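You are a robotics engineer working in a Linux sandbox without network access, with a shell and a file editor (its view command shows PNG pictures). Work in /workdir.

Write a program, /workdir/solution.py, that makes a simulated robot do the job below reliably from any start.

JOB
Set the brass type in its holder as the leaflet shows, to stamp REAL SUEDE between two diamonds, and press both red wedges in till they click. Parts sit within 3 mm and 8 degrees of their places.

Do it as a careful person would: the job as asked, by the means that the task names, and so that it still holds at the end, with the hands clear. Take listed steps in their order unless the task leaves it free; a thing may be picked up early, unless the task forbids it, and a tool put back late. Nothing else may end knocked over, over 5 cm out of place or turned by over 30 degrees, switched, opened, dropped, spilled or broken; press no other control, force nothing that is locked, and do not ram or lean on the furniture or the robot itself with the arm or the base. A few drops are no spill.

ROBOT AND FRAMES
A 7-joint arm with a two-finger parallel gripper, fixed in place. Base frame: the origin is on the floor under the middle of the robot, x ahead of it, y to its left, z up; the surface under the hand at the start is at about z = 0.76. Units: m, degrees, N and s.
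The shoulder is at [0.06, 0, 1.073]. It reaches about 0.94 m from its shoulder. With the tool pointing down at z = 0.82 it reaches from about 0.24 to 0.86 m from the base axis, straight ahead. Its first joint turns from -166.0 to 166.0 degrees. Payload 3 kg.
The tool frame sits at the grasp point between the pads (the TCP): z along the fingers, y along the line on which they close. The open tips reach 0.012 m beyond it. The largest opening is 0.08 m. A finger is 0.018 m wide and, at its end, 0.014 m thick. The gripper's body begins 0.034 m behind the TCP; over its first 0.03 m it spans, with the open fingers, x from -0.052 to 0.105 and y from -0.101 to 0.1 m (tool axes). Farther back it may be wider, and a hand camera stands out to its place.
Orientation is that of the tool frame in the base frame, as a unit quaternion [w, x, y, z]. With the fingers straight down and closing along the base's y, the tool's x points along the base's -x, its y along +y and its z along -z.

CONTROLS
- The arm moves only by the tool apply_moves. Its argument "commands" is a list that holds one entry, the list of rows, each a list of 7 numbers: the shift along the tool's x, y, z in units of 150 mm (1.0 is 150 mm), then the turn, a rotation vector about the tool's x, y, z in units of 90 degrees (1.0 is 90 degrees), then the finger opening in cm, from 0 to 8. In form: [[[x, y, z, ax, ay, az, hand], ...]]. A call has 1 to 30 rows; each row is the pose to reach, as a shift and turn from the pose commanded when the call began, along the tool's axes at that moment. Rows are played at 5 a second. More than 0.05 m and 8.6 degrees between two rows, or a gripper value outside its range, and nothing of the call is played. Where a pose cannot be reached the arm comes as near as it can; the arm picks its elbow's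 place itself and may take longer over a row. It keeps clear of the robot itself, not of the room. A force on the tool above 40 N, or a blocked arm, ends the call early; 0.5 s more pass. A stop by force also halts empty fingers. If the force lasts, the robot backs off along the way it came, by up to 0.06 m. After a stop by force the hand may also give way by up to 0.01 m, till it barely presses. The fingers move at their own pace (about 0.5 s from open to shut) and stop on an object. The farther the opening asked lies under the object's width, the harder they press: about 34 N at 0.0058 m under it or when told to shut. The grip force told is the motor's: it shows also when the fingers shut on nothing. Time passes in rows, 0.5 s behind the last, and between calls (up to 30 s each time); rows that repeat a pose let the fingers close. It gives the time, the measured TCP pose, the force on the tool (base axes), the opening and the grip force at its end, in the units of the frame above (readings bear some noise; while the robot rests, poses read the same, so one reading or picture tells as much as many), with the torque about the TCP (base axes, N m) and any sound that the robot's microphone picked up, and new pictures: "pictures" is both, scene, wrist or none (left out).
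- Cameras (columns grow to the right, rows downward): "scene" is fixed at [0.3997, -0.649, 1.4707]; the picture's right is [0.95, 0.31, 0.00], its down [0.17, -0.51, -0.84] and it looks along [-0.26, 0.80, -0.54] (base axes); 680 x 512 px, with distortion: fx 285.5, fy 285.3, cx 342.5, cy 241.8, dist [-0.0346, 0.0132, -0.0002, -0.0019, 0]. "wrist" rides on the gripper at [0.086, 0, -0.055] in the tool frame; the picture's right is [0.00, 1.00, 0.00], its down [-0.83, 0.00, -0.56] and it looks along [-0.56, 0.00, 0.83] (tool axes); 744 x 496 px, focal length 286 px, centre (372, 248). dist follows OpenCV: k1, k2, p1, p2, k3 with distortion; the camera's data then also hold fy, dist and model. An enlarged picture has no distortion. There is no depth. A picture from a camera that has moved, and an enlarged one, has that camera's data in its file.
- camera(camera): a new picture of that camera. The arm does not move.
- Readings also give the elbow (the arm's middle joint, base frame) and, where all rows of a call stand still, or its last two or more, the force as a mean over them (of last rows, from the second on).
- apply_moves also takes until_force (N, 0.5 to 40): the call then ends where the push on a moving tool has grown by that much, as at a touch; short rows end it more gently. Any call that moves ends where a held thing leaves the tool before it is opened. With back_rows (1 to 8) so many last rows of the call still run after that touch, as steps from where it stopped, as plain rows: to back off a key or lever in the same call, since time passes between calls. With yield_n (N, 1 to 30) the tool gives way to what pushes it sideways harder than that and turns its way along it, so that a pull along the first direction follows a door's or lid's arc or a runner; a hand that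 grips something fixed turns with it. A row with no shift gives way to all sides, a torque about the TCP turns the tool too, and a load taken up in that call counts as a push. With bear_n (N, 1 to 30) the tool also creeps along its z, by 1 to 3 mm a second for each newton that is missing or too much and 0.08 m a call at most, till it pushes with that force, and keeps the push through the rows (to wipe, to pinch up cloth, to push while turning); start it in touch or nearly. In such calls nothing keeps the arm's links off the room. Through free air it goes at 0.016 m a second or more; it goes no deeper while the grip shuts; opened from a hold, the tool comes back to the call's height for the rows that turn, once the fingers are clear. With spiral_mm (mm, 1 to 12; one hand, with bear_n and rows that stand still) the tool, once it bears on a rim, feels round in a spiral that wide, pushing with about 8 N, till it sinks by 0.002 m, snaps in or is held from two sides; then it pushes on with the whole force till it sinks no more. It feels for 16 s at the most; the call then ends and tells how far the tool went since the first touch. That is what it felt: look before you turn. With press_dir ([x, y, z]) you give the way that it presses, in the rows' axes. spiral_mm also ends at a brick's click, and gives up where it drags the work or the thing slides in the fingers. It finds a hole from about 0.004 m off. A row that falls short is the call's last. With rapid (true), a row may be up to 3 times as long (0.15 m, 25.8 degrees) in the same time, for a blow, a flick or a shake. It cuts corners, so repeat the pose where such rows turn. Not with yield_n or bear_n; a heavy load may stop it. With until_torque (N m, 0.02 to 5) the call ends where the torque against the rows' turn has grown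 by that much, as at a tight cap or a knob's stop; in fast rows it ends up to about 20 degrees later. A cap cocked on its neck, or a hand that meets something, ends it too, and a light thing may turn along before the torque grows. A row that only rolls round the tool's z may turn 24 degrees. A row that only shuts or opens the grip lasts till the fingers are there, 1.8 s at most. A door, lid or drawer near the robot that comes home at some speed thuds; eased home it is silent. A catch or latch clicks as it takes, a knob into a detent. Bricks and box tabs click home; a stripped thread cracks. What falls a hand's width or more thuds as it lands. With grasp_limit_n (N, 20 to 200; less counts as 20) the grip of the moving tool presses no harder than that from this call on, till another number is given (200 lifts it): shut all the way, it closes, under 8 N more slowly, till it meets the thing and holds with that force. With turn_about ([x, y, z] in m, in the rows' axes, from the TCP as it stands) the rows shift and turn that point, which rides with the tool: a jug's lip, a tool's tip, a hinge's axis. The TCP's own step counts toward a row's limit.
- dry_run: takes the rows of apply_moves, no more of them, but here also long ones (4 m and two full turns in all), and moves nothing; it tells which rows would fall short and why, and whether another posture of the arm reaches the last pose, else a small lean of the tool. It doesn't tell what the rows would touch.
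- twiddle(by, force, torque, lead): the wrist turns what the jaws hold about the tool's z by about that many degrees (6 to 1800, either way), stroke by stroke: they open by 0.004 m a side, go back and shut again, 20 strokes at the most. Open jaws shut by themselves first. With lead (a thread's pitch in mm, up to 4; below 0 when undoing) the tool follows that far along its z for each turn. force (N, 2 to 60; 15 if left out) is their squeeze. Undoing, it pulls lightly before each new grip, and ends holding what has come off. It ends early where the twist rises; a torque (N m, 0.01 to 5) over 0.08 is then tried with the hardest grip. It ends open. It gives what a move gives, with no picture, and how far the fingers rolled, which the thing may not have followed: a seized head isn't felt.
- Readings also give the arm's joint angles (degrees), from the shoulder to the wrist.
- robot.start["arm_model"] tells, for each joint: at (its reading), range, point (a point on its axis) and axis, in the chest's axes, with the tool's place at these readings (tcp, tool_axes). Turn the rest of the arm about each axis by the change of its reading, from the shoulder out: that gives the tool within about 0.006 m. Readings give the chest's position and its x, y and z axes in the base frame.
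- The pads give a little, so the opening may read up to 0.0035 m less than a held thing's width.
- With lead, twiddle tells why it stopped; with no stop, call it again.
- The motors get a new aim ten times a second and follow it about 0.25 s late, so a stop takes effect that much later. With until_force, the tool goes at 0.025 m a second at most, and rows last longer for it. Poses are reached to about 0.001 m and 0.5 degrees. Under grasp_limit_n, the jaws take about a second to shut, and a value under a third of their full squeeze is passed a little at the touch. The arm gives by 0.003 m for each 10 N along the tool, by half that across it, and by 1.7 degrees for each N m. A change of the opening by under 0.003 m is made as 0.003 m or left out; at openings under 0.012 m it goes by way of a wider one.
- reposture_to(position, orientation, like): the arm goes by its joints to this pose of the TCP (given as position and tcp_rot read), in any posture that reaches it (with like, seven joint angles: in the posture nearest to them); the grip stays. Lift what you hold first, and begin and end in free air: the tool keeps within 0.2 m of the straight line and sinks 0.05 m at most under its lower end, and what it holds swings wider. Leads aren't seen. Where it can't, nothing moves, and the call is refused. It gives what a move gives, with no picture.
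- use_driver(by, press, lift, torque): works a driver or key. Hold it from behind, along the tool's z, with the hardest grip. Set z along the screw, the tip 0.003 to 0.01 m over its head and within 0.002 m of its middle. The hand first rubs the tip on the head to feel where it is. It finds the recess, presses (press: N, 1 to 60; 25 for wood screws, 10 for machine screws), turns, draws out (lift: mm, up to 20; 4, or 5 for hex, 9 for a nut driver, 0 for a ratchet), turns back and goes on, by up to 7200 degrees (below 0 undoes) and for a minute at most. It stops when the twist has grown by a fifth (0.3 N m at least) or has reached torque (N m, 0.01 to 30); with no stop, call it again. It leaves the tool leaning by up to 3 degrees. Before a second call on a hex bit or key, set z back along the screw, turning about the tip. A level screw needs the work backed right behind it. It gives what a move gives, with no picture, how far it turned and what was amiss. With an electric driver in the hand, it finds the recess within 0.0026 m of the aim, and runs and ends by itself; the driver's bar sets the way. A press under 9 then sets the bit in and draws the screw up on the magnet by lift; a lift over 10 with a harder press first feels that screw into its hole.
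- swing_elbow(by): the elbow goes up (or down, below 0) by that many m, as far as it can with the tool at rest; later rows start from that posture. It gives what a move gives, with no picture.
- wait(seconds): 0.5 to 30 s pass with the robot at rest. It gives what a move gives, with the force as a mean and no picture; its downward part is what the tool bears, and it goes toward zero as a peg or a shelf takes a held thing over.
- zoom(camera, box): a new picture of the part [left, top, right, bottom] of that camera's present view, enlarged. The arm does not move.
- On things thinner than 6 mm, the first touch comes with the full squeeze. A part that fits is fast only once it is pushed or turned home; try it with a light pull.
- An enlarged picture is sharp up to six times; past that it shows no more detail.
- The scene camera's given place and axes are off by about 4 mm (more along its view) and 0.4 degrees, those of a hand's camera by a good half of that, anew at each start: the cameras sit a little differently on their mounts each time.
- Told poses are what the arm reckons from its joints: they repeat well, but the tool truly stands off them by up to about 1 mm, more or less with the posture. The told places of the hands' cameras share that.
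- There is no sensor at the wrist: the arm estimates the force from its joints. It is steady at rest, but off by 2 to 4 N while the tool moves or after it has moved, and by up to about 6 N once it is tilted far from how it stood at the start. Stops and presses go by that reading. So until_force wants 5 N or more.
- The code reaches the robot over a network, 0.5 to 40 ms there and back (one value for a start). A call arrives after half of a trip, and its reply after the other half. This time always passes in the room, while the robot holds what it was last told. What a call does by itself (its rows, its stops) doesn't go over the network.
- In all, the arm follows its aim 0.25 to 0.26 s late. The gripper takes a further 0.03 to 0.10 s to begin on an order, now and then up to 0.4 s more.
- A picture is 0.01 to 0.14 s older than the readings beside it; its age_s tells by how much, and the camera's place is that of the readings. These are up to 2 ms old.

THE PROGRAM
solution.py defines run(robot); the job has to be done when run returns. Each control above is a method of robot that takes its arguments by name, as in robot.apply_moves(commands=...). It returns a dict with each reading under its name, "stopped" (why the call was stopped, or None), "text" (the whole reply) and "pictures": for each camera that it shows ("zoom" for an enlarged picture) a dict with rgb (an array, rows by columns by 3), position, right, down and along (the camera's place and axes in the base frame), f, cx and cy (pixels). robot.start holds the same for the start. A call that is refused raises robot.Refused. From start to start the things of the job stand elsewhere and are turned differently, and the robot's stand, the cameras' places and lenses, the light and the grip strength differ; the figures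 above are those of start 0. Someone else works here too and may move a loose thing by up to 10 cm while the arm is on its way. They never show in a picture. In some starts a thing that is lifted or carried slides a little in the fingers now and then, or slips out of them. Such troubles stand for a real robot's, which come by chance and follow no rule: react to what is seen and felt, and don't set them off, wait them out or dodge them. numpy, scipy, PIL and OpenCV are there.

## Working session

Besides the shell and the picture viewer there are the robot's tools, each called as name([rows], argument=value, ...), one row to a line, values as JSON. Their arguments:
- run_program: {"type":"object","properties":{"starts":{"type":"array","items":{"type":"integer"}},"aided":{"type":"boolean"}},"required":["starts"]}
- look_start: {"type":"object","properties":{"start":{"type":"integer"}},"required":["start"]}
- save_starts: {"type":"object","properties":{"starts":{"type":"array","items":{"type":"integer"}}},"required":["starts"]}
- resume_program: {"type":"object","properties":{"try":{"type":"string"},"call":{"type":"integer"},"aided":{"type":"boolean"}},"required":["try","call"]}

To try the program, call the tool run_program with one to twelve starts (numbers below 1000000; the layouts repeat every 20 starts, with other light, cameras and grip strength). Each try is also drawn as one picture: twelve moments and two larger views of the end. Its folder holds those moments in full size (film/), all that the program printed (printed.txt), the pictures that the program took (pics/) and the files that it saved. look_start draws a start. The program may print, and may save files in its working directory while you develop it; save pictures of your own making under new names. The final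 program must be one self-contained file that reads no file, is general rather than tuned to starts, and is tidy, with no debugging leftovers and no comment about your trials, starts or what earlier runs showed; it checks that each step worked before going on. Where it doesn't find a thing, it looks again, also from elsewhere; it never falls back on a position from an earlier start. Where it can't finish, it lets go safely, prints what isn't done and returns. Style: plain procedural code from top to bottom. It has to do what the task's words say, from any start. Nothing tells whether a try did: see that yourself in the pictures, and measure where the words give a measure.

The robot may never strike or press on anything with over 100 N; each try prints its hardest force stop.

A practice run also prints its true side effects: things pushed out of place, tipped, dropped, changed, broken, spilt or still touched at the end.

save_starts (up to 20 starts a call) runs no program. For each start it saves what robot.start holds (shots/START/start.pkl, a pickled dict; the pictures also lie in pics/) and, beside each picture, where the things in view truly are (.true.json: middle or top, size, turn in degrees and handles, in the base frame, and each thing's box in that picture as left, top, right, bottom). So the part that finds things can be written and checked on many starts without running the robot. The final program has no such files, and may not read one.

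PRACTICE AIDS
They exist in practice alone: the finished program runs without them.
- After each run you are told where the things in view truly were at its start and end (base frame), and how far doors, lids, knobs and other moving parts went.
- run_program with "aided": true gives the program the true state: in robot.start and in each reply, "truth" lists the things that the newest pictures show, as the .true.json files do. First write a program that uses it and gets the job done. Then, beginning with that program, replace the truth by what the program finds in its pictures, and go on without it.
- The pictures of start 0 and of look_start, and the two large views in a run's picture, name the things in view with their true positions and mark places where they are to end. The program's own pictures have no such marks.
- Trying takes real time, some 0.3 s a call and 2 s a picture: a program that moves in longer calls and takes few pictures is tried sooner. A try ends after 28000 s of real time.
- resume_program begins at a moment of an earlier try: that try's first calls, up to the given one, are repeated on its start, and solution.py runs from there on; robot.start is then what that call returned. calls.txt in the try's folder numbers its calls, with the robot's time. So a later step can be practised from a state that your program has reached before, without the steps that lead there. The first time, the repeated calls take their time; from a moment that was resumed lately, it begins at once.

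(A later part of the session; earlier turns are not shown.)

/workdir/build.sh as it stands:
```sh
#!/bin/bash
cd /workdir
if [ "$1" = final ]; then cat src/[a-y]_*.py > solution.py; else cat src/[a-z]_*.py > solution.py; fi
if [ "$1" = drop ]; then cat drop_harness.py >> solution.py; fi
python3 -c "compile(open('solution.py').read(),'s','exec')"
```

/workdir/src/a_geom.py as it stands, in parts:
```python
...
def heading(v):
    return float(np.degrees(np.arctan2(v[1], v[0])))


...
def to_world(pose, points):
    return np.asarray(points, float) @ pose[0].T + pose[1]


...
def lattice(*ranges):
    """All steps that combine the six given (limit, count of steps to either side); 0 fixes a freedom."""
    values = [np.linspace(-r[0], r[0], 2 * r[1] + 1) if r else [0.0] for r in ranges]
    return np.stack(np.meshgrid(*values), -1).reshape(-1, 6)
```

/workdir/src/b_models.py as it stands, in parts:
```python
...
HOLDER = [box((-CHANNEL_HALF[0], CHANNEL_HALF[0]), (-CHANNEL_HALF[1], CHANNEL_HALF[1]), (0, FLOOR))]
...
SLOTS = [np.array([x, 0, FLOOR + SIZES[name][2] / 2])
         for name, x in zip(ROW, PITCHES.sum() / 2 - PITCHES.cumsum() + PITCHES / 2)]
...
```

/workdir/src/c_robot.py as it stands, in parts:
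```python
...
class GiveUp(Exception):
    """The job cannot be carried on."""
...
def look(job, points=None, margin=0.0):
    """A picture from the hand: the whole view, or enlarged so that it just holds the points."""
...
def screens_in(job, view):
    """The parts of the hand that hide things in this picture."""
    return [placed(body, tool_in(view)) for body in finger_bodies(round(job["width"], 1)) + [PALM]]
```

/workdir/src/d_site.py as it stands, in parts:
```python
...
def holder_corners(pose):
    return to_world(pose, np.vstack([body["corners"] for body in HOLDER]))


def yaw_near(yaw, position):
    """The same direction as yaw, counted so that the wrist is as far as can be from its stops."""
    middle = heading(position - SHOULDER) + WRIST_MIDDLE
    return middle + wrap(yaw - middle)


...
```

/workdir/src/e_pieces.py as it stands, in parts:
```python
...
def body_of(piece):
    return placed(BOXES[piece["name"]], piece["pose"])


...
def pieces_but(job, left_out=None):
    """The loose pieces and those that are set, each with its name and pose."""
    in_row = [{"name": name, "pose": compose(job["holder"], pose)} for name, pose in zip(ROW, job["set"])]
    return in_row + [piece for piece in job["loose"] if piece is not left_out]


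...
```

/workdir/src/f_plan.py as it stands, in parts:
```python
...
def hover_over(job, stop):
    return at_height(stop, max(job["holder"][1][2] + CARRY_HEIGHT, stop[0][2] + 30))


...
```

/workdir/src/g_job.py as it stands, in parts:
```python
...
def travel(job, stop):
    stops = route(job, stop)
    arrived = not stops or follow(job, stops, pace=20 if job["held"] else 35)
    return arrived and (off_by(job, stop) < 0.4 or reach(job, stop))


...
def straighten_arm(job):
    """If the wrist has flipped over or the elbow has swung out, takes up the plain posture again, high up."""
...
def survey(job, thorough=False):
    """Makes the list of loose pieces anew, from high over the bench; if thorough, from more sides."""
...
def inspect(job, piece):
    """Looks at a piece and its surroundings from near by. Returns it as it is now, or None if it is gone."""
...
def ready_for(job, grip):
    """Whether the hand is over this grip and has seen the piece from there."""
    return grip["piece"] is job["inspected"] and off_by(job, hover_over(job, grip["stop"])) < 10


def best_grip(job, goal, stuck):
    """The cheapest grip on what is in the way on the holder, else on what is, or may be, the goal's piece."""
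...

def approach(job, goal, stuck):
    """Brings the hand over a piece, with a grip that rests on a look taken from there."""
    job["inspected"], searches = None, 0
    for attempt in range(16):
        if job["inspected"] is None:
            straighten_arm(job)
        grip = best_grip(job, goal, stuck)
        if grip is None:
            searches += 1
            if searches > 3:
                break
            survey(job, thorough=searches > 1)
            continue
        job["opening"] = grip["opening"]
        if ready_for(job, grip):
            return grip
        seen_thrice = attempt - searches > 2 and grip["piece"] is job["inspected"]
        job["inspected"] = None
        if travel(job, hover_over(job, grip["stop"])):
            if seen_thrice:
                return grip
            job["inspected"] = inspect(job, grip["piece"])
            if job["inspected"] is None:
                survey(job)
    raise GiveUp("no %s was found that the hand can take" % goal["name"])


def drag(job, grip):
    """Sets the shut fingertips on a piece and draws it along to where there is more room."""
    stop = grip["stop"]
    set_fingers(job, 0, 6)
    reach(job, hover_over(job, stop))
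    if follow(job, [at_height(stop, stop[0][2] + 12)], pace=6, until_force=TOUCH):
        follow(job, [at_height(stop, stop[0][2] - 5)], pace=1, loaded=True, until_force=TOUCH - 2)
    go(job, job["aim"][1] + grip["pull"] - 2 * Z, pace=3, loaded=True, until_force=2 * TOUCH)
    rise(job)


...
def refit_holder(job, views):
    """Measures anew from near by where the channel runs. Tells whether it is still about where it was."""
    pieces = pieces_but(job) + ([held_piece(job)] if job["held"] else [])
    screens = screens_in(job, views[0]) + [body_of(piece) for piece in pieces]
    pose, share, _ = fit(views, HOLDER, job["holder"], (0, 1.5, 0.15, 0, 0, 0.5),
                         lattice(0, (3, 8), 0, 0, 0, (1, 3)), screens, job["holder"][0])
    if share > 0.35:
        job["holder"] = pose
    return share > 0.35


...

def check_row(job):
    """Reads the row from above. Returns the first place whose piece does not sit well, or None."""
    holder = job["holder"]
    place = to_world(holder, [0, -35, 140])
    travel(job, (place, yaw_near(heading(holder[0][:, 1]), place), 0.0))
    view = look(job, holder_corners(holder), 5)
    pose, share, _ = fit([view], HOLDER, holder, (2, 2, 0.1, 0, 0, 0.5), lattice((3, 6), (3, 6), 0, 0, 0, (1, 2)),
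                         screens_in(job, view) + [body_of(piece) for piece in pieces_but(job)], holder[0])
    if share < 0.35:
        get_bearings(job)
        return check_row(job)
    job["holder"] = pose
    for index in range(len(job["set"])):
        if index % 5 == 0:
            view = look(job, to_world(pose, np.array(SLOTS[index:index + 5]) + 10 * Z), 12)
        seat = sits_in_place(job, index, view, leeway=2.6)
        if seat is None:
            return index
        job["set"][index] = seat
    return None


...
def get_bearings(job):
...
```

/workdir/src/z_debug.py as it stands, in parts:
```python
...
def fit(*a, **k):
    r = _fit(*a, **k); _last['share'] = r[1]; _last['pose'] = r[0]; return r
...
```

```bash
cd /workdir && cat src/z_debug.py drop_harness.py dev.py odd.py odd2.py f.sh show.py t26.py
```

```text
import pickle, time as _time, traceback
np.set_printoptions(precision=2, suppress=True, linewidth=220)
_LOG = open('log.txt', 'w', buffering=1); _J = {}; _depth = [0]; _views = []
def _log(*a):
    j = _J.get('job'); t = j['reading']['time'] if j and 'reading' in j else 0
    print('%6.1f %s' % (t, '  ' * _depth[0]), *a, file=_LOG)
def _loc(p):
    j = _J['job']; return to_local(j['holder'], p).round(1) if 'holder' in j else p
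def _pc(p):
    if not p: return p
    a = _J['job']['holder'][0].T @ p['pose'][0]
    return '%s%s %s %.2f' % (p['name'], _loc(p['pose'][1]), 'y%.0f' % heading(a[:, 0]) if a[2, 2] > .995 else 'up%s' % a[:, 2].round(1), p.get('score', 0))
def _st(s): return '%s y%.0f p%.0f' % (_loc(s[0]), s[1], s[2])
def _wrap(name, after=None, before=None, nest=False):
    f = globals()[name]
    def g(*a, **k):
        if a and isinstance(a[0], dict) and 'robot' in a[0]: _J['job'] = a[0]
        if before: _log(name, before(*a, **k))
        _depth[0] += nest; t = _time.process_time()
        try: r = f(*a, **k)
        finally: _depth[0] -= nest
        if after:
            m = after(r, *a, **k); t = _time.process_time() - t
            if m is not None: _log(name, '->', m, '(%.0fs)' % t if t > 3 and not nest else '')
        return r
    globals()[name] = g
_fit = fit; _last = {}
def fit(*a, **k):
    r = _fit(*a, **k); _last['share'] = r[1]; _last['pose'] = r[0]; return r
def _keep(r, job, *a, **k):
    _views.append(dict(r, image=None, time=job['reading']['time'], state={k: (list(v) if isinstance(v, list) else dict(v) if k == 'held' and v else v) for k, v in job.items() if k in ('holder', 'board', 'loose', 'set', 'held', 'width', 'wood', 'leaflet', 'mount')}))
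_wrap('look', _keep)
_wrap('note_reading', lambda r, j, rd, *a: ('%s | %s | F%s w%.1f %s' % (rd['stopped'] and rd['stopped'].replace('the force on the tool changed by as much as was asked','TOUCH').split(';')[0], rd.get('heard'), rd['contact_force'], j['width'], _loc(j['tool'][1]))) if rd['stopped'] or rd.get('heard') else None)
_wrap('calibrate', lambda r, j: _H0.append(j['holder']) or '%.2f %s %s %.2f' % (r, j['mount'], j['holder'][1], heading(j['holder'][0][:, 0])))
_wrap('scan_room', lambda r, j: [_loc(b['corners'][:3]).tolist() for b in j['leaflet']])
_wrap('survey', lambda r, j, **k: 'v%d n=%d ' % (len(_views), len(j['loose'])) + '; '.join(map(_pc, j['loose'])))
_wrap('set_piece', None, lambda j, i: '==== %d %s' % (i, ROW[i]), True)
_iv = [0]; _inspect = inspect
def inspect(job, piece):
    _iv[0] = len(_views); return _inspect(job, piece)
_wrap('inspect', lambda r, j, p: 'v%d %s' % (_iv[0], _pc(r)))
_wrap('pick', lambda r, j, g: '%s %s %s cost %.1f open %.0f w%.1f' % (r, g['purpose'], _st(g['stop']), g['cost'], g['opening'], j['width']))
_wrap('within_reach', lambda r, j, s: None if r else 'no ' + _st(s))
_wrap('route', lambda r, j, s: None if len(r) < 2 else ' > '.join(map(_st, r)))
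_wrap('drag', lambda r, j, g: '%s pull %s' % (_st(g['stop']), j['holder'][0].T @ g['pull']))
_wrap('restore', None, lambda j, h: _pc(h))
_wrap('check_grip', lambda r, j: 'v%d %s %.2f %s pitch %.1f' % (len(_views) - 1, r is not None, _last['share'], j['held']['grip'][1], (np.degrees(np.arctan2(j['held']['grip'][0][0, 2], -j['held']['grip'][0][2, 2])))))
def _js(j):
    o = unit((j['tool'][1] - SHOULDER) * [1, 1, 0]); return '%s sw %.0f p%.0f' % (np.round(j['reading']['joint angles']).astype(int).tolist(), np.cross(o, np.array(j['reading']['elbow']) * 1000 - SHOULDER)[2], j['pitch'])
_t0 = [0]
def _sb(j): _t0[0] = j['reading']['time']; return _js(j)
_wrap('straighten_arm', lambda r, j: 'MOVED ' + _js(j) if j['reading']['time'] > _t0[0] else None, _sb)
_wrap('reach', lambda r, j, s, **k: None if r or j['reading']['stopped'] else 'SHORT %.1f %s' % (off_by(j, s), _js(j)))
_H0 = []
def _rh(r, j, v):
    return '%s %.2f %s %.2f' % (r, _last['share'], to_local(_H0[0], j['holder'][1]), heading(j['holder'][0][:, 0]))
_wrap('refit_holder', _rh)
_wrap('let_go', None, lambda j, o: '%s F%s' % (_st(stance_of(j['tool'])), j['reading']['contact_force']) + _js(j))
_wrap('park', lambda r, j, *a: '%s %s' % (r, _pc(j['loose'][-1])))
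_wrap('insert', lambda r, *a: r if not r else None)
_wrap('sits_in_place', lambda r, j, i, *a, **k: None if k and r else 'v%d %s %.2f %s' % (len(_views) - 1, r is not None, _last['share'], to_local(j['holder'], _last['pose'][1]) - SLOTS[i]))
_wrap('check_row', lambda r, j: '%s %s' % (r, np.array([p[1][0] - s[0] for p, s in zip(j['set'], SLOTS)]).round(1)))
_wrap('press_wedge', lambda r, *a: r)
_wrap('note_new_pieces', lambda r, j, v, w, *a: _pc(j['loose'][-1]) if r and j['aim'][1][2] < 1000 else None)
_run = run
def run(robot):
    try: _run(robot)
    finally:
        j = _J['job']; _log('end', len(j['set']))
        pickle.dump((_views, j.get('distances', np.zeros(1)).astype(np.float16)), open('views.pkl', 'wb'))


# test harness: lets go of each piece once, in flight, over an awkward place
_rng = np.random.default_rng(); _dropped = set(); _insert = insert
def insert(job, index):
    if index in _dropped or index == 0: return _insert(job, index)
    _dropped.add(index); kind = KINDS[(index + _K0) % len(KINDS)]; u = _rng.uniform; sg = _rng.choice([-1, 1]); yaw = job['yaw']
    if kind == 'corner': p = [sg * u(5, 25), u(-60, -35)]
    elif kind == 'wall': p = [u(-110, 110), sg * u(25, 40)]
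    elif kind == 'channel': p = [u(-80, SLOTS[index][0]), u(-2, 2)]; yaw = stance_of(compose(compose(job['holder'], (STANDING, SLOTS[index])), inverse(job['held']['grip'])))[1] + u(-6, 6)
    elif kind == 'holder': p = [u(-90, 90), u(-14, 14)]
    else:
        c = [q for q in job['loose'] if (q['name'] not in ROW) == (kind == 'spare') and _loc(q['pose'][1])[1] < 0] or job['loose']
        p = _loc(c[_rng.integers(len(c))]['pose'][1])[:2] + u(-9, 9, 2)
    at = to_world(job['holder'], [*p, 68]); at[:2] -= (tool_axes(yaw) @ job['held']['grip'][1])[:2]
    _log('FORCED', kind, np.round(p))
    if travel(job, (at, yaw_near(yaw, at), 0.0)):
        job['opening'] = 30; go(job, at + 14 * turn(Z, u(0, 360))[:, 0], pace=u(3, 14)); set_fingers(job, 0, 5)
    job['width'] = 0
    return False
KINDS = ['corner', 'channel', 'wall', 'holder', 'spare', 'channel', 'piece']; _K0 = _rng.integers(7)
import sys,glob,time
for f in sorted(glob.glob('/workdir/src/[a-y]_*.py')): exec(compile(open(f).read(),f,'exec'))
from util import data,load
from mont import mont
def draw(view,bodies,pose,im=None,screens=(),col=(0,255,0),k=1):
    if im is None: im=cv2.resize(np.clip(view['image'],0,255).astype(np.uint8)[:,:,::-1],None,fx=k,fy=k,interpolation=cv2.INTER_CUBIC)
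    im=np.ascontiguousarray(im)
    p,_=edge_samples(view,bodies,pose,screens,4/k)
    for u in project(view,to_world(pose,p)): cv2.circle(im,tuple(np.rint((u+.5)*k-.5).astype(int).tolist()),0,col,-1)
    return im
def truth(D):
    T={}
    for p in D.values():
        for t in p['truth']: T[(t['name'],tuple(t['centre']))]=t
    return list(T.values())
def true_holder(D):
    h=[t for t in truth(D) if 'holder' in t['name']][0]
    R=turn(Z,h['yaw']); return R,np.r_[np.array(h['centre'][:2])*1000,769]+R@[0,41,0]
S=[20,21,22,23,24,25,26,28,29,31,34,35,36,37]
import pickle
MOUNT=pickle.load(open('/workdir/mounts.pkl','rb'))
np.set_printoptions(precision=2,suppress=True,linewidth=200)
def vload(s,run='*'):
    V,T,H,m=pickle.load(open(sorted(glob.glob(f'/workdir/runs/{run}_start{s}/v.pkl'))[-1],'rb'))
    for v in V.values(): v['image']=cv2.imdecode(v['image'],1).astype(np.float32)
    return V,T,H,m
def rload(run):
    import os
    d=sorted(glob.glob(f'/workdir/runs/{run}*'))[-1]
    V,dist=pickle.load(open(d+'/views.pkl','rb'))
    F=[f for f in sorted(glob.glob(d+'/pics/*.png'),key=lambda f:int(os.path.basename(f).split('_')[0])) if 'scene' not in f and not os.path.basename(f).startswith('000_')]
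    assert len(F)==len(V),(len(F),len(V))
    class L:
        def __len__(s): return len(V)
        def __getitem__(s,k):
            v=V[k]
            if v['image'] is None: v['image']=cv2.GaussianBlur(cv2.imread(F[k])[:,:,::-1].astype(np.float32),(0,0),0.8); v['file']=F[k]
            return v
    return L(),dist.astype(np.float32)
def jobof(v,dist=None):
    j=dict(v['state']); j['tool']=tool_in(v); j['distances']=dist; return j
import sys,re,glob
for d in sorted(sum([glob.glob(f'/workdir/runs/{a}*') for a in sys.argv[1:]],[])):
    L=open(d+'/log.txt').read().split('\n'); print('##',d.split('/')[-1],L[-2].strip())
    blocks=re.split(r'(?m)^.*set_piece ==== ',open(d+'/log.txt').read()); seq=[]
    m=re.search(r'n=(\d+)',blocks[0]); 
    if not m or m.group(1)!='18': print('   survey',m and m.group(1))
    for b in blocks[1:]:
        head=b.split('\n')[0]; s=''
        for l in b.split('\n')[1:]:
            w=l.split()
            if len(w)<2: continue
            k=w[1]; odd=False
            if k=='pick': s+=w[4][0] if w[3]=='True' else 'X'; odd=w[3]!='True'
            elif k=='inspect': s+='.'; odd='None' in l
            elif k=='check_grip':
                odd=w[4]!='True'
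            elif k=='note_reading': odd='None | snap' not in l and not re.search(r'TOUCH.* (2[234]|1[67])\.\d\]',l)
            elif k=='sits_in_place':
                v=re.findall(r'-?\d+\.\d*',l.split('[')[1]); odd=w[4]!='True' or abs(float(v[0]))>1.5 or float(w[5])<.55
            elif k=='check_row':
                v=[abs(float(x)) for x in re.findall(r'-?\d+\.\d*',l.split('[')[1])]; odd=w[3]!='None' or max(v)>1.3
            elif k=='refit_holder':
                v=[abs(float(x)) for x in re.findall(r'-?\d+\.\d*',l.split('[')[1].split(']')[0])]; odd=w[3]!='True' or max(v)>1.5
            elif k in('park','press_wedge'): odd=w[3]!='True'
            elif k=='within_reach': s+='r'
            elif k=='straighten_arm': odd='MOVED' in l
            elif k in('let_go','route','end'): pass
            else: odd=True
            if odd: print('   [%s]'%head,re.sub(' +',' ',l)[:170])
        seq.append(re.sub('r{3,}','R',s))
    print('   ',' '.join(seq))
# compact story of each forced drop
import sys,re,glob
for d in sorted(sum([glob.glob(f'/workdir/runs/{a}*') for a in sys.argv[1:]],[])):
    T=open(d+'/log.txt').read(); print('##',d.split('/')[-1],T.split('\n')[-2].strip())
    for b in re.split(r'(?m)^.*set_piece ==== ',T)[1:]:
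        s=b.split('\n')[0]+':'
        for l in b.split('\n')[1:]:
            w=l.split()
            if len(w)<2: continue
            k=w[1]
            if k=='pick': s+=w[4][0] if w[3]=='True' else 'X'
            elif k=='inspect': s+='0' if 'None' in l else '.'
            elif k=='FORCED': s+=' <%s> '%w[2]
            elif k=='survey': s+='S'
            elif k=='drag': s+='D'
            elif k=='within_reach': s+='r'
            elif k=='note_new_pieces': s+='n'
            elif k=='restore': s+='?'
            elif k=='reach': s+='[short]'
            elif k=='calibrate': s+='[cal]'
            elif k=='straighten_arm' and 'MOVED' in l: s+='~'
            elif k=='check_grip' and w[4]!='True': s+='g'
            elif k=='note_reading' and 'left' in l: s+='[slip]'
            elif k=='note_reading' and 'TOUCH' not in l and 'snap' not in l: s+='[%s]'%' '.join(w[3:12])
            elif k=='sits_in_place' and w[4]!='True': s+='[unseated]'
            elif k=='check_row' and w[3]!='None': s+='[row %s]'%w[3]
            elif k in('park','press_wedge','refit_holder') and w[3]!='True': s+='[no %s]'%k
        print('  ',re.sub('r{3,}','R',s))
f () 
{ 
    awk -v a="==== $2 " -v b="==== $(($2+1)) " '$0~a{p=1} $0~b{p=0} p' runs/$1/log.txt | sed 's/  */ /g' | cut -c1-${3:-130}
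}
from dev import *
import sys
ims=[]
for a in sys.argv[2:]:
    r,ks=a.split(':'); V,dist=rload(r)
    for k in map(int,ks.split(',')):
        v=V[k]; n=V[min(k+1,len(V)-1)]; j=jobof(n)
        im=np.clip(v['image'],0,255).astype(np.uint8)[:,:,::-1].copy()
        for p in j['loose']:
            if in_picture(v,project(v,p['pose'][1])): im=draw(v,SHAPES[p['name']][:2],p['pose'],im)
        if j['held']: im=draw(v,SHAPES[j['held']['name']][:2],compose(tool_in(v),j['held']['grip']),im,col=(255,0,255))
        cv2.putText(im,f'{r[-2:]}:{k}',(10,40),0,1.2,(0,255,255),2); ims.append(im)
c=int(sys.argv[1]); mont(ims,'pics/m.png',c,False,min(1,2/c))
# re-identify doubtful views with the present code
from dev import *
import sys,time
from multiprocessing import Pool
def one(a):
    r,k=a; V,dist=rload(r); v=V[k]; j=jobof(v,dist); n=V[k+1]['state']
    new=[p for p in n['loose'] if not any(p is q for q in j['loose'])]
    gone=[p for p in j['loose'] if not any(p is q for q in n['loose'])]
    c=[p for p in gone+new if in_picture(v,project(v,p['pose'][1]))]; gone=gone[:1] if len(gone)==1 else c[:1] if gone else []
    px=project(v,c[0]['pose'][1])
    if not gone:
        sp=unexplained(j,v,pieces_but(j))
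        if sp: px=project(v,min(sp,key=lambda s:np.linalg.norm(project(v,s)-px)))
    others=[p for p in pieces_but(j) if not any(p is q for q in gone) and (p.get('score',2)>1.1 or p.get('score')==0)]
    t=time.time(); p=identify(j,v,px,others); t=time.time()-t
    im=np.clip(v['image'],0,255).astype(np.uint8)[:,:,::-1].copy()
    if p: im=draw(v,SHAPES[p['name']][:2],p['pose'],im,col=(255,0,255))
    s=pixels_per_mm(v,on_level(v,px,790))*24; im=cv2.resize(cv2.getRectSubPix(im,(int(2*s),int(2*s)),tuple(map(float,px))),(500,500),interpolation=cv2.INTER_AREA) if s<250 else cv2.resize(cv2.getRectSubPix(im,(500,500),tuple(map(float,px))),(500,500))
    cv2.putText(im,f'{r[-2:]}:{k}',(10,40),0,1.2,(0,255,255),2)
    return im,'%s:%d %.1fs '%(r[-2:],k,t)+('%s %s up%s %.2f'%(p['name'],to_local(j['holder'],p['pose'][1]).round(1),(j['holder'][0].T@p['pose'][0])[:,2].round(2),p['score']) if p else 'None')
A=[(a.split(':')[0],int(k)) for a in sys.argv[1:] for k in a.split(':')[1].split(',')]
R=Pool(2).map(one,A)
for r in R: print(r[1])
mont([r[0] for r in R],'pics/m.png',5,False,0.6)
```

```bash
cd /workdir && ls runs | tail -8; tail -22 runs/025_start78/log.txt | sed 's/  */ /g' | cut -c1-260; echo; tail -8 runs/025_start79/log.txt | sed 's/  */ /g' | cut -c1-500; nproc
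```

```text
023_start55
023_start56
024_start57
024_start58
024_start59
025_start60
025_start78
025_start79
 951.9 route -> [-85.8 85.1 329.6] y224 p15 > [-85.8 85.1 68. ] y224 p15 
 961.8 inspect -> v379 None 
 961.8 straighten_arm [63, 55, -13, 74, 13, 37, -177] sw 34 p15
 961.8 route -> [-85.8 85.1 329.6] y224 p15 > [-249.9 -98.8 329.6] y45 p0 
 980.5 survey -> v393 n=12 B[-155.2 -101.4 11. ] y-0 1.84; U[-198.1 -35.6 11. ] y0 1.82; E[-241. -35.5 11. ] y0 1.81; type[136.2 -7.2 6. ] up[-0.3 1. -0. ] 1.43; spacer[-85.5 94.4 -1. ] up[ 0.2 -1. 0. ] 1.06; E[ -71.2 -112.6 11. ] y-135 1.82; wedge[274.5 -36.3
 980.5 straighten_arm [72, 25, -57, 93, 22, 74, -34] sw 82 p0
 980.5 within_reach -> no [-84.2 88.5 10.4] y238 p15 
 980.5 within_reach -> no [-84.2 88.5 10.4] y238 p15 
 980.5 route -> [-85.8 85.4 329.6] y224 p15 > [-85.8 85.4 68. ] y224 p15 
 990.4 inspect -> v393 None 
 990.4 straighten_arm [64, 55, -15, 75, 14, 37, -177] sw 39 p15
 990.4 route -> [-85.8 85.4 329.6] y224 p15 > [-249.9 -98.8 329.6] y45 p0 
1009.0 survey -> v407 n=12 B[-155.2 -101.5 11. ] y-0 1.83; U[-198. -35.5 11. ] y0 1.82; E[-240.9 -35.4 11. ] y-0 1.82; type[136.3 -7.1 6. ] up[-0.3 1. -0. ] 1.43; spacer[-85.4 94.5 -1. ] up[ 0.2 -1. 0. ] 1.04; E[ -71.1 -112.5 11. ] y-135 1.81; wedge[274.7 -36.
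1009.0 straighten_arm [72, 26, -58, 93, 23, 74, -34] sw 84 p0
1009.0 within_reach -> no [-84.1 88.7 10.4] y238 p15 
1009.0 within_reach -> no [-84.1 88.7 10.4] y238 p15 
1009.0 route -> [-85.6 85.5 329.6] y224 p15 > [-85.6 85.5 68. ] y224 p15 
1019.0 inspect -> v407 None 
1019.0 straighten_arm [64, 55, -15, 74, 15, 37, -177] sw 39 p15
1019.0 route -> [-85.6 85.5 329.6] y224 p15 > [-249.9 -98.8 329.6] y45 p0 
1037.6 survey -> v421 n=12 B[-155.1 -101.3 11. ] y-0 1.84; U[-198. -35.3 11. ] y0 1.81; E[-241. -35.2 11. ] y-0 1.82; type[136.5 -7.5 6. ] up[-0.3 1. -0. ] 1.43; spacer[-85.5 94.2 -1. ] up[ 0.2 -1. 0. ] 1.06; E[ -71.1 -112.9 11. ] y-135 1.83; wedge[274.4 -36.2
1039.4 end 6

1257.8 route -> [-199.1 -14.7 329.5] y31 p0 > [-249.8 -99.4 329.5] y45 p0 
1291.0 survey -> v481 n=10 diamond[-198.3 -28. 11. ] y-0 1.42; E[ -61.2 -113.3 11. ] y135 1.81; B[-155.1 -101.5 11. ] y-0 1.84; E[-241. -35.5 11. ] y-0 1.82; type[-200.6 -40.7 29. ] up[0. 0.3 0.9] 0.90; F[240.9 -35.5 11. ] y0 1.81; P[154.8 -35.7 11. ] y-0 1.80; D[ 154.8 -101.5 11. ] y0 1.83; wedge[284.5 -36.1 10.2] y-180 1.40; O[ 284.2 -101.7 11. ] y0 1.83 (7s)
1291.0 route -> [-200.6 -40.7 329.5] y223 p0 > [-200.6 -40.7 71.1] y223 p0 
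1296.8 inspect -> v481 type[-202. -57.9 11.1] y-90 0.95 (3s)
1296.8 route -> [-202. -57.9 71.1] y225 p0 > [-202. -57.9 68. ] y225 p0 
1301.3 inspect -> v482 type[-200.9 -45.3 6. ] up[-0.1 -1. 0. ] 0.92 
1305.1 inspect -> v483 type[-204. -57.4 11.3] y-89 1.05 
1308.7 end 8
2
```

```bash
cd /workdir && python3 show.py 3 025_start78:392,393,394 025_start79:481,482,483
```

```text
(no output)
```

View /workdir/pics/m.png

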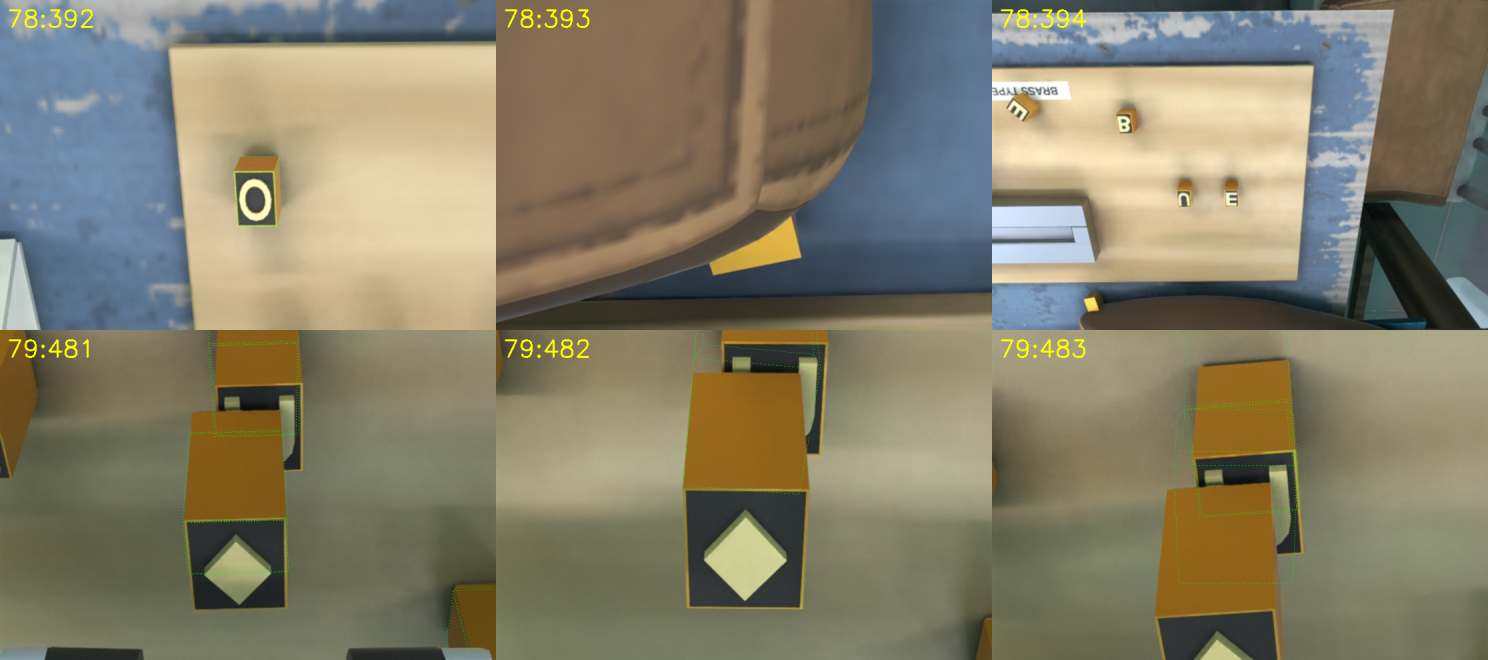

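```bash
cd /workdir && python3 - <<'E'
import re
p='src/g_job.py'; s=open(p).read()
old=s[s.index('def approach('):s.index('def drag(')]
new='''def approach(job, goal, stuck):
    """Brings the hand over a piece, with a grip that rests on a look taken from there.

    A piece that is hidden from there, but shows again from high up, is taken as it was seen from there.
    """
    job["inspected"], searches, unseen = None, 0, []
    for attempt in range(16):
        if job["inspected"] is None:
            straighten_arm(job)
        grip = best_grip(job, goal, stuck)
        if grip is None:
            searches += 1
            if searches > 3:
                break
            survey(job, thorough=searches > 1)
            continue
        job["opening"], place = grip["opening"], grip["piece"]["pose"][1]
        if ready_for(job, grip):
            return grip
        seen_enough = attempt - searches > 2 and grip["piece"] is job["inspected"]
        job["inspected"] = None
        if travel(job, hover_over(job, grip["stop"])):
            if seen_enough or sum(np.linalg.norm(place - other) < 4 for other in unseen) > 1:
                return grip
            job["inspected"] = inspect(job, grip["piece"])
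            if job["inspected"] is None:
                unseen.append(place)
                survey(job)
    raise GiveUp("no %s was found that the hand can take" % goal["name"])


'''
new=new.replace("A piece that is hidden from there, but shows again from high up, is taken as it was seen from there.","A piece that is hidden from near by, but keeps showing from high up, is taken by that view.")
s=s.replace(old,new)
old=s[s.index('def check_row('):s.index('    job["holder"] = pose\n    for index in range(len(job["set"]))')]
new='''def check_row(job):
    """Reads the row from above. Returns the first place whose piece does not sit well, or None."""
    for _ in range(3):
        holder = job["holder"]
        place = to_world(holder, [0, -35, 140])
        travel(job, (place, yaw_near(heading(holder[0][:, 1]), place), 0.0))
        view = look(job, holder_corners(holder), 5)
        screens = screens_in(job, view) + [body_of(piece) for piece in pieces_but(job)]
        pose, share, _ = fit([view], HOLDER, holder, (2, 2, 0.1, 0, 0, 0.5),
                             lattice((3, 6), (3, 6), 0, 0, 0, (1, 2)), screens, holder[0])
        if share > 0.35:
            break
        get_bearings(job)
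    else:
        raise GiveUp("the holder could not be seen well enough to check the row")
'''
s=s.replace(old,new)
open(p,'w').write(s)
p='drop_harness.py'; s=open(p).read()
s=s.replace("u(-80, SLOTS[index][0])","u(-84, max(SLOTS[index][0], -80))")
open(p,'w').write(s)
E
./build.sh dev && awk 'length>120{print FILENAME": "FNR": "length}' src/[a-y]_*.py; python3 -m pyflakes --version 2>/dev/null
```

```text
(no output)
```

run_program(starts=[62,64,65,66,67,69])

```text
start 62: the program ran to its end; ended at 595 s after 540 calls; force stops 0; side effects: none; picture: runs/026_start62/film.png
truly, at the start (base frame, m): diamond type middle [0.315, 0.708, 0.781], turned -45.0 degrees; letter r type middle [0.501, 0.334, 0.781], turned -45.0 degrees; letter e type middle [0.221, 0.614, 0.781], turned -45.0 degrees; letter a type middle [0.188, 0.713, 0.781], turned -168.0 degrees; letter l type middle [0.345, 0.677, 0.781], turned -45.0 degrees; blank spacer middle [0.686, 0.387, 0.778], turned -14.0 degrees; letter s type middle [0.548, 0.381, 0.781], turned -45.0 degrees; letter u type middle [0.267, 0.646, 0.781], turned 18.0 degrees; letter e type middle [0.238, 0.692, 0.781], turned -45.0 degrees; letter d type middle [0.46, 0.359, 0.781], turned 145.0 degrees; letter e type middle [0.575, 0.426, 0.781], turned 47.0 degrees; diamond type middle [0.564, 0.458, 0.781], turned -45.0 degrees; red locking wedge middle [0.298, 0.631, 0.779], turned -45.0 degrees; red locking wedge middle [0.609, 0.32, 0.779], turned -45.0 degrees; letter b type middle [0.252, 0.584, 0.781], turned -45.0 degrees
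truly, at the end (base frame, m): diamond type middle [0.385, 0.594, 0.795], turned 135.0 degrees; letter r type middle [0.472, 0.508, 0.795], turned -45.0 degrees; letter e type middle [0.394, 0.585, 0.795], turned -45.0 degrees; letter a type middle [0.454, 0.525, 0.795], turned -45.0 degrees; letter l type middle [0.446, 0.533, 0.795], turned -45.0 degrees; blank spacer middle [0.437, 0.543, 0.792], turned -45.0 degrees; letter s type middle [0.428, 0.551, 0.795], turned -45.0 degrees; letter u type middle [0.42, 0.56, 0.795], turned -45.0 degrees; letter e type middle [0.411, 0.568, 0.795], turned -45.0 degrees; letter d type middle [0.402, 0.577, 0.795], turned -45.0 degrees; letter e type middle [0.463, 0.516, 0.795], turned -45.0 degrees; diamond type middle [0.481, 0.499, 0.795], turned -45.0 degrees; red locking wedge middle [0.49, 0.489, 0.793], turned 135.0 degrees; red locking wedge middle [0.376, 0.603, 0.793], turned -45.0 degrees; type holder middle [0.404, 0.517, 0.781], turned -45.0 degrees; type board middle [0.408, 0.521, 0.764], turned -45.0 degrees
Done: the row is set and both wedges have clicked.

start 64: the program ran to its end; ended at 547 s after 466 calls; force stops 0; side effects: none; picture: runs/026_start64/film.png
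truly, at the start (base frame, m): diamond type middle [0.304, 0.704, 0.781], turned -174.0 degrees; letter r type middle [0.511, 0.346, 0.781], turned -62.0 degrees; letter e type middle [0.221, 0.614, 0.781], turned -45.0 degrees; letter a type middle [0.22, 0.729, 0.781], turned -168.0 degrees; letter l type middle [0.35, 0.657, 0.781], turned -147.0 degrees; blank spacer middle [0.682, 0.341, 0.766], turned -44.0 degrees; letter s type middle [0.548, 0.381, 0.781], turned -45.0 degrees; letter u type middle [0.268, 0.661, 0.781], turned -45.0 degrees; letter e type middle [0.238, 0.692, 0.781], turned -45.0 degrees; letter d type middle [0.471, 0.365, 0.781], turned -45.0 degrees; letter e type middle [0.586, 0.436, 0.781], turned 67.0 degrees; diamond type middle [0.564, 0.458, 0.781], turned -45.0 degrees; red locking wedge middle [0.298, 0.631, 0.779], turned -45.0 degrees; red locking wedge middle [0.609, 0.32, 0.779], turned -45.0 degrees; letter p type middle [0.518, 0.412, 0.781], turned -45.0 degrees; letter o type middle [0.562, 0.274, 0.781], turned -45.0 degrees
truly, at the end (base frame, m): diamond type middle [0.386, 0.593, 0.795], turned 135.0 degrees; letter r type middle [0.472, 0.507, 0.795], turned -45.0 degrees; letter e type middle [0.395, 0.585, 0.795], turned -45.0 degrees; letter a type middle [0.454, 0.525, 0.795], turned -45.0 degrees; letter l type middle [0.446, 0.533, 0.795], turned -45.0 degrees; blank spacer middle [0.437, 0.542, 0.792], turned 135.0 degrees; letter s type middle [0.428, 0.551, 0.795], turned -45.0 degrees; letter u type middle [0.42, 0.559, 0.795], turned -45.0 degrees; letter e type middle [0.412, 0.568, 0.795], turned -45.0 degrees; letter d type middle [0.403, 0.576, 0.795], turned -45.0 degrees; letter e type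 middle [0.464, 0.516, 0.795], turned -45.0 degrees; diamond type middle [0.481, 0.499, 0.795], turned -45.0 degrees; red locking wedge middle [0.49, 0.489, 0.793], turned -135.0 degrees; red locking wedge middle [0.376, 0.603, 0.793], turned -45.0 degrees; type holder middle [0.404, 0.517, 0.781], turned -45.0 degrees; type board middle [0.408, 0.521, 0.764], turned -45.0 degrees
Done: the row is set and both wedges have clicked.

start 65: the program ran to its end; ended at 541 s after 471 calls; force stops 0; side effects: none; picture: runs/026_start65/film.png
truly, at the start (base frame, m): diamond type middle [0.315, 0.566, 0.781], turned -45.0 degrees; letter r type middle [0.508, 0.184, 0.781], turned 53.0 degrees; letter e type middle [0.221, 0.473, 0.781], turned -45.0 degrees; letter a type middle [0.17, 0.614, 0.766], turned -47.0 degrees; letter l type middle [0.345, 0.536, 0.781], turned -45.0 degrees; blank spacer middle [0.667, 0.255, 0.778], turned -11.0 degrees; letter s type middle [0.548, 0.24, 0.781], turned -45.0 degrees; letter u type middle [0.268, 0.52, 0.781], turned -45.0 degrees; letter e type middle [0.238, 0.55, 0.781], turned -45.0 degrees; letter d type middle [0.484, 0.227, 0.781], turned 145.0 degrees; letter e type middle [0.587, 0.269, 0.781], turned 143.0 degrees; diamond type middle [0.564, 0.317, 0.781], turned -45.0 degrees; red locking wedge middle [0.298, 0.489, 0.779], turned -45.0 degrees; red locking wedge middle [0.609, 0.179, 0.779], turned -45.0 degrees; letter b type middle [0.252, 0.443, 0.781], turned -45.0 degrees; type board middle [0.408, 0.38, 0.764], turned -45.0 degrees
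truly, at the end (base frame, m): diamond type middle [0.386, 0.452, 0.795], turned 135.0 degrees; letter r type middle [0.472, 0.365, 0.795], turned -45.0 degrees; letter e type middle [0.412, 0.426, 0.795], turned -45.0 degrees; letter a type middle [0.455, 0.383, 0.795], turned -45.0 degrees; letter l type middle [0.446, 0.391, 0.795], turned -45.0 degrees; blank spacer middle [0.438, 0.399, 0.792], turned -45.0 degrees; letter s type middle [0.429, 0.408, 0.795], turned -45.0 degrees; letter u type middle [0.42, 0.417, 0.795], turned -45.0 degrees; letter e type middle [0.394, 0.443, 0.795], turned -45.0 degrees; letter d type middle [0.403, 0.434, 0.795], turned -45.0 degrees; letter e type middle [0.463, 0.374, 0.795], turned -45.0 degrees; diamond type middle [0.48, 0.357, 0.795], turned 135.0 degrees; red locking wedge middle [0.49, 0.347, 0.793], turned -135.0 degrees; red locking wedge middle [0.375, 0.462, 0.793], turned -45.0 degrees; type holder middle [0.404, 0.375, 0.781], turned -45.0 degrees; type board middle [0.408, 0.38, 0.764], turned -45.0 degrees
Done: the row is set and both wedges have clicked.

start 66: the program ran to its end; ended at 585 s after 511 calls; force stops 0; side effects: none; picture: runs/026_start66/film.png
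truly, at the start (base frame, m): diamond type middle [0.244, 0.708, 0.781], turned -45.0 degrees; letter r type middle [0.415, 0.333, 0.781], turned 108.0 degrees; letter e type middle [0.15, 0.615, 0.781], turned -45.0 degrees; letter a type middle [0.136, 0.722, 0.781], turned -45.0 degrees; letter l type middle [0.274, 0.678, 0.781], turned -45.0 degrees; blank spacer middle [0.419, 0.609, 0.766], turned 162.0 degrees; letter s type middle [0.477, 0.381, 0.781], turned -45.0 degrees; letter u type middle [0.197, 0.661, 0.781], turned -45.0 degrees; letter e type middle [0.167, 0.692, 0.781], turned -45.0 degrees; letter d type middle [0.4, 0.365, 0.781], turned -45.0 degrees; letter e type middle [0.524, 0.428, 0.781], turned -45.0 degrees; diamond type middle [0.509, 0.467, 0.781], turned 46.0 degrees; red locking wedge middle [0.227, 0.631, 0.779], turned -45.0 degrees; red locking wedge middle [0.538, 0.321, 0.779], turned -45.0 degrees; letter o type middle [0.491, 0.274, 0.781], turned -45.0 degrees; letter f type middle [0.508, 0.351, 0.781], turned -45.0 degrees
truly, at the end (base frame, m): diamond type middle [0.315, 0.594, 0.795], turned -45.0 degrees; letter r type middle [0.401, 0.507, 0.795], turned -45.0 degrees; letter e type middle [0.34, 0.568, 0.795], turned -45.0 degrees; letter a type middle [0.384, 0.525, 0.795], turned -45.0 degrees; letter l type middle [0.375, 0.533, 0.795], turned -45.0 degrees; blank spacer middle [0.367, 0.542, 0.792], turned -45.0 degrees; letter s type middle [0.358, 0.551, 0.795], turned -45.0 degrees; letter u type middle [0.349, 0.559, 0.795], turned -45.0 degrees; letter e type middle [0.323, 0.585, 0.795], turned -45.0 degrees; letter d type middle [0.332, 0.577, 0.795], turned -45.0 degrees; letter e type middle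 [0.392, 0.516, 0.795], turned -45.0 degrees; diamond type middle [0.41, 0.499, 0.795], turned -45.0 degrees; red locking wedge middle [0.419, 0.489, 0.793], turned -135.0 degrees; red locking wedge middle [0.305, 0.604, 0.793], turned 135.0 degrees; type holder middle [0.333, 0.517, 0.781], turned -45.0 degrees; type board middle [0.337, 0.521, 0.764], turned -45.0 degrees
Done: the row is set and both wedges have clicked.

start 67: the program ran to its end; ended at 666 s after 574 calls; force stops 0; side effects: none; picture: runs/026_start67/film.png
truly, at the start (base frame, m): diamond type middle [0.279, 0.602, 0.781], turned -45.0 degrees; letter r type middle [0.466, 0.228, 0.781], turned -45.0 degrees; letter e type middle [0.186, 0.508, 0.781], turned -45.0 degrees; letter a type middle [0.174, 0.625, 0.781], turned -157.0 degrees; letter l type middle [0.31, 0.591, 0.781], turned -90.0 degrees; blank spacer middle [0.385, 0.245, 0.769], turned -141.0 degrees; letter s type middle [0.513, 0.275, 0.781], turned -45.0 degrees; letter u type middle [0.233, 0.555, 0.781], turned -45.0 degrees; letter e type middle [0.202, 0.585, 0.781], turned -45.0 degrees; letter d type middle [0.436, 0.259, 0.781], turned -45.0 degrees; letter e type middle [0.559, 0.322, 0.781], turned -45.0 degrees; diamond type middle [0.529, 0.352, 0.781], turned -45.0 degrees; red locking wedge middle [0.263, 0.525, 0.779], turned -45.0 degrees; red locking wedge middle [0.583, 0.203, 0.777], turned 79.0 degrees; letter p type middle [0.482, 0.305, 0.781], turned -45.0 degrees; letter f type middle [0.543, 0.245, 0.781], turned -45.0 degrees
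truly, at the end (base frame, m): diamond type middle [0.351, 0.487, 0.795], turned 135.0 degrees; letter r type middle [0.437, 0.401, 0.795], turned -45.0 degrees; letter e type middle [0.36, 0.478, 0.795], turned -45.0 degrees; letter a type middle [0.42, 0.418, 0.795], turned -45.0 degrees; letter l type middle [0.411, 0.426, 0.795], turned -45.0 degrees; blank spacer middle [0.402, 0.435, 0.792], turned -44.0 degrees; letter s type middle [0.394, 0.444, 0.795], turned -45.0 degrees; letter u type middle [0.385, 0.453, 0.795], turned -45.0 degrees; letter e type middle [0.428, 0.409, 0.795], turned -45.0 degrees; letter d type middle [0.368, 0.47, 0.795], turned -45.0 degrees; letter e type middle [0.377, 0.461, 0.795], turned -45.0 degrees; diamond type middle [0.445, 0.393, 0.795], turned -45.0 degrees; red locking wedge middle [0.455, 0.383, 0.793], turned -134.0 degrees; red locking wedge middle [0.34, 0.497, 0.793], turned -45.0 degrees; type holder middle [0.369, 0.411, 0.781], turned -45.0 degrees; type board middle [0.373, 0.415, 0.764], turned -45.0 degrees
Done: the row is set and both wedges have clicked.

start 69: the program ran to its end; ended at 535 s after 483 calls; force stops 0; side effects: none; picture: runs/026_start69/film.png
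truly, at the start (base frame, m): diamond type middle [0.283, 0.758, 0.781], turned 5.0 degrees; letter r type middle [0.466, 0.37, 0.781], turned -45.0 degrees; letter e type middle [0.186, 0.65, 0.781], turned -45.0 degrees; letter a type middle [0.147, 0.808, 0.768], turned 40.0 degrees; letter l type middle [0.318, 0.71, 0.781], turned 75.0 degrees; blank spacer middle [0.319, 0.43, 0.768], turned 113.0 degrees; letter s type middle [0.512, 0.417, 0.781], turned -45.0 degrees; letter u type middle [0.232, 0.697, 0.781], turned -45.0 degrees; letter e type middle [0.202, 0.727, 0.781], turned -45.0 degrees; letter d type middle [0.435, 0.4, 0.781], turned -45.0 degrees; letter e type middle [0.559, 0.463, 0.781], turned -45.0 degrees; diamond type middle [0.529, 0.494, 0.781], turned -45.0 degrees; red locking wedge middle [0.263, 0.666, 0.779], turned -45.0 degrees; red locking wedge middle [0.573, 0.356, 0.779], turned -45.0 degrees; letter b type middle [0.216, 0.62, 0.781], turned -45.0 degrees; type board middle [0.372, 0.557, 0.764], turned -45.0 degrees
truly, at the end (base frame, m): diamond type middle [0.35, 0.629, 0.795], turned -45.0 degrees; letter r type middle [0.436, 0.542, 0.795], turned -45.0 degrees; letter e type middle [0.376, 0.602, 0.795], turned -45.0 degrees; letter a type middle [0.419, 0.559, 0.795], turned -45.0 degrees; letter l type middle [0.411, 0.568, 0.795], turned -45.0 degrees; blank spacer middle [0.402, 0.576, 0.792], turned -45.0 degrees; letter s type middle [0.393, 0.585, 0.795], turned -45.0 degrees; letter u type middle [0.384, 0.594, 0.795], turned -45.0 degrees; letter e type middle [0.359, 0.62, 0.795], turned -45.0 degrees; letter d type middle [0.367, 0.611, 0.795], turned -45.0 degrees; letter e type middle [0.428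, 0.551, 0.795], turned -45.0 degrees; diamond type middle [0.445, 0.534, 0.795], turned 135.0 degrees; red locking wedge middle [0.455, 0.524, 0.793], turned -135.0 degrees; red locking wedge middle [0.34, 0.639, 0.793], turned 135.0 degrees; type holder middle [0.368, 0.552, 0.781], turned -45.0 degrees; type board middle [0.372, 0.557, 0.764], turned -45.0 degrees
Done: the row is set and both wedges have clicked.
```

```bash
cd /workdir; python3 odd.py 026 | cut -c1-210; ls runs/026_start62; cat runs/026_start62/printed.txt
```

```text
## 026_start62 594.9  end 14
   [9 E]  333.7 note_reading -> stopped in row 5: the held thing left the tool | None | F[-0.2, -0.1, 0.1] w0.0 [-162. -41.1 68.1] 
   [9 E]  333.7 insert -> False 
   [9 E]  344.7 survey -> v102 n=9 diamond[-198. 29. 11.] y-0 1.75; B[-155.2 -102.5 11. ] y-0 1.82; E[-191.6 -40.7 11. ] y-0 1.78; E[-198.1 -102.4 11. ] y-0 1.81; D[ 151.2 -114. 1
   [10 D]  381.7 note_reading -> stopped in row 5: the held thing left the tool | None | F[0.2, -1.2, -0.6] w3.3 [ 156. -112.1 69. ] 
   [10 D]  381.7 pick -> False set [ 155.5 -112.1 23.8] y145 p0 cost 1.1 open 26 w3.3 
   [10 D]  393.7 survey -> v119 n=8 type[ 127.9 -122.3 6. ] up[-0.8 -0.6 0. ] 1.54; wedge[283.8 -35.8 10.2] y-180 1.38; P[155.1 -35.8 11. ] y-0 1.79; F[240.9 -35.8 11. ] y0 1.77; O
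   [13 wedge]  590.3 survey -> v162 n=4 B[-155. -101.8 11. ] y0 1.81; P[154.9 -35.1 11. ] y-0 1.78; F[241. -35.3 11. ] y-0 1.75; O[ 283.9 -101.2 11. ] y0 1.79 
   [13 wedge]  590.3 restore P[155.4 -35.6 11.4] y-0 1.78
   [13 wedge]  590.3 restore F[241.2 -35.8 11.4] y-0 1.76
   [13 wedge]  590.3 restore O[ 284.1 -101.6 11.4] y0 1.80
   [13 wedge]  590.3 restore B[-155.3 -102. 11.4] y0 1.81
    .s .s .s .s .s .m.s .m.s .s .s .s.s .X.m.t.s .s .m.s .s
## 026_start64 546.7  end 14
   [0 wedge]  57.4 inspect -> v34 None 
   [0 wedge]  67.0 survey -> v51 n=18 L[-137.4 18.4 11. ] y-102 1.77; diamond[-203.2 19.4 11. ] y-129 1.76; A[-279.6 -22.2 11. ] y-123 1.78; B[-154.8 -101.8 11. ] y0 1.83; U[-197.7 -3
   [6 spacer]  306.9 note_reading -> stopped in row 5: the held thing left the tool | None | F[0.6, -0.9, -1.2] w0.0 [207.4 23.9 68. ] 
   [6 spacer]  306.9 pick -> False set [206.6 24.7 23.8] y135 p-0 cost 1.1 open 26 w0.0 
   [6 spacer]  318.3 survey -> v104 n=12 wedge[284.1 -35. 10.2] y90 1.38; spacer[210.4 18.7 9.5] y-177 1.37; P[155.6 -35.2 11. ] y-0 1.80; D[ 155.6 -101.1 11. ] y-0 1.82; S[198.6 -35.2
   [12 diamond]  494.0 check_row -> None [-1. -0.7 -0.5 -0.3 -0.9 -0.7 -1.5 -1.3 -1.4 -1.5 -1.3 -1. -0.8] 
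   [13 wedge]  542.6 survey -> v155 n=4 B[-155.3 -101.9 11. ] y-0 1.82; P[154.9 -35.2 11. ] y-0 1.80; F[240.6 -35.1 11. ] y0 1.77; O[ 283.5 -101.2 11. ] y0 1.81 
   [13 wedge]  542.6 restore P[155. -35.5 11.3] y-0 1.79
   [13 wedge]  542.6 restore F[240.8 -35.6 11.3] y-0 1.79
   [13 wedge]  542.6 restore O[ 283.6 -101.4 11.3] y-180 1.81
   [13 wedge]  542.6 restore B[-155.6 -102.3 11.3] y-0 1.82
    ..s .s .s .s .s .s .m.t.X.s .s .s .s .s .s .s .s
## 026_start65 540.6  end 14
   [0 wedge]  57.7 inspect -> v35 None 
   [0 wedge]  67.9 survey -> v54 n=18 type[-332.1 -38.2 -3. ] up[-1. -0.1 -0. ] 1.49; L[-154.2 30.5 11. ] y0 1.86; diamond[-197.1 30.3 11. ] y180 1.82; B[-154. -101.5 11. ] y0 1.85; E
   [4 A]  213.8 straighten_arm -> MOVED [41, -19, 6, 120, 2, 79, -2] sw 12 p0 
    ..s .s .s .s .t..s .m.s .s .s rr..s .s .s .s .m.s .s
## 026_start66 584.3  end 14
   [5 L]  228.8 insert -> False 
    .s .s .s .s .s .m.s.s rr..m.t.s .s .s .s .s .s .m.s .m.s
## 026_start67 665.4  end 14
   [2 R]  121.4 note_reading -> stopped in row 5: the held thing left the tool | None | F[0.4, 1.3, -1.7] w0.0 [ 193.3 -102.6 64. ] 
   [2 R]  121.4 pick -> False set [ 193.3 -101.9 23.8] y-45 p-0 cost 1.1 open 26 w0.0 
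   [2 R]  136.8 survey -> v65 n=16 type[ 176.9 -112.3 6. ] up[-0.8 -0.6 -0. ] 1.40; wedge[299.5 -38. 8. ] up[ 0.5 -0.8 0. ] 1.33; spacer[ 129.3 -148.3 0.5] y84 1.33; P[155.5 -36.4
   [3 E]  223.9 note_reading -> stopped in row 6: the held thing left the tool | None | F[0.2, 1.4, 0.4] w0.0 [98. 23.6 68. ] 
   [3 E]  223.9 insert -> False 
   [3 E]  239.2 survey -> v96 n=15 wedge[301. -37.2 8. ] up[ 0.5 -0.8 0. ] 1.31; spacer[ 129.8 -148. 0.5] y84 1.31; E[132.6 25.3 11. ] y-0 1.81; P[156.1 -35.7 11. ] y-0 1.83; D[ 1
   [5 L]  305.9 straighten_arm -> MOVED [47, -18, 6, 120, 2, 79, -2] sw 11 p-0 
   [13 wedge]  660.5 survey -> v178 n=4 B[-155.5 -100.5 11. ] y0 1.85; P[155.5 -36.8 11. ] y-0 1.83; F[241.5 -36.8 11. ] y0 1.80; O[ 284.4 -102.9 11. ] y0 1.83 
   [13 wedge]  660.5 restore P[154.7 -37. 10.9] y-0 1.83
   [13 wedge]  660.5 restore F[240.7 -37.1 10.9] y0 1.80
   [13 wedge]  660.5 restore O[ 283.6 -103.1 10.9] y0 1.84
   [13 wedge]  660.5 restore B[-156.1 -101. 10.9] y0 1.85
    .s .s .X.m.t.s .s.s .s .m.s .s .s .s .s .s .s .m.s .m.t.s
## 026_start69 534.8  end 14
    .s .s .s .s .m.tR..s .s .m.t.s .s .s .s .s .s .m.s .s
calls.txt
film
film.png
log.txt
pics
printed.txt
solution.py
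views.pkl
Done: the row is set and both wedges have clicked.
```

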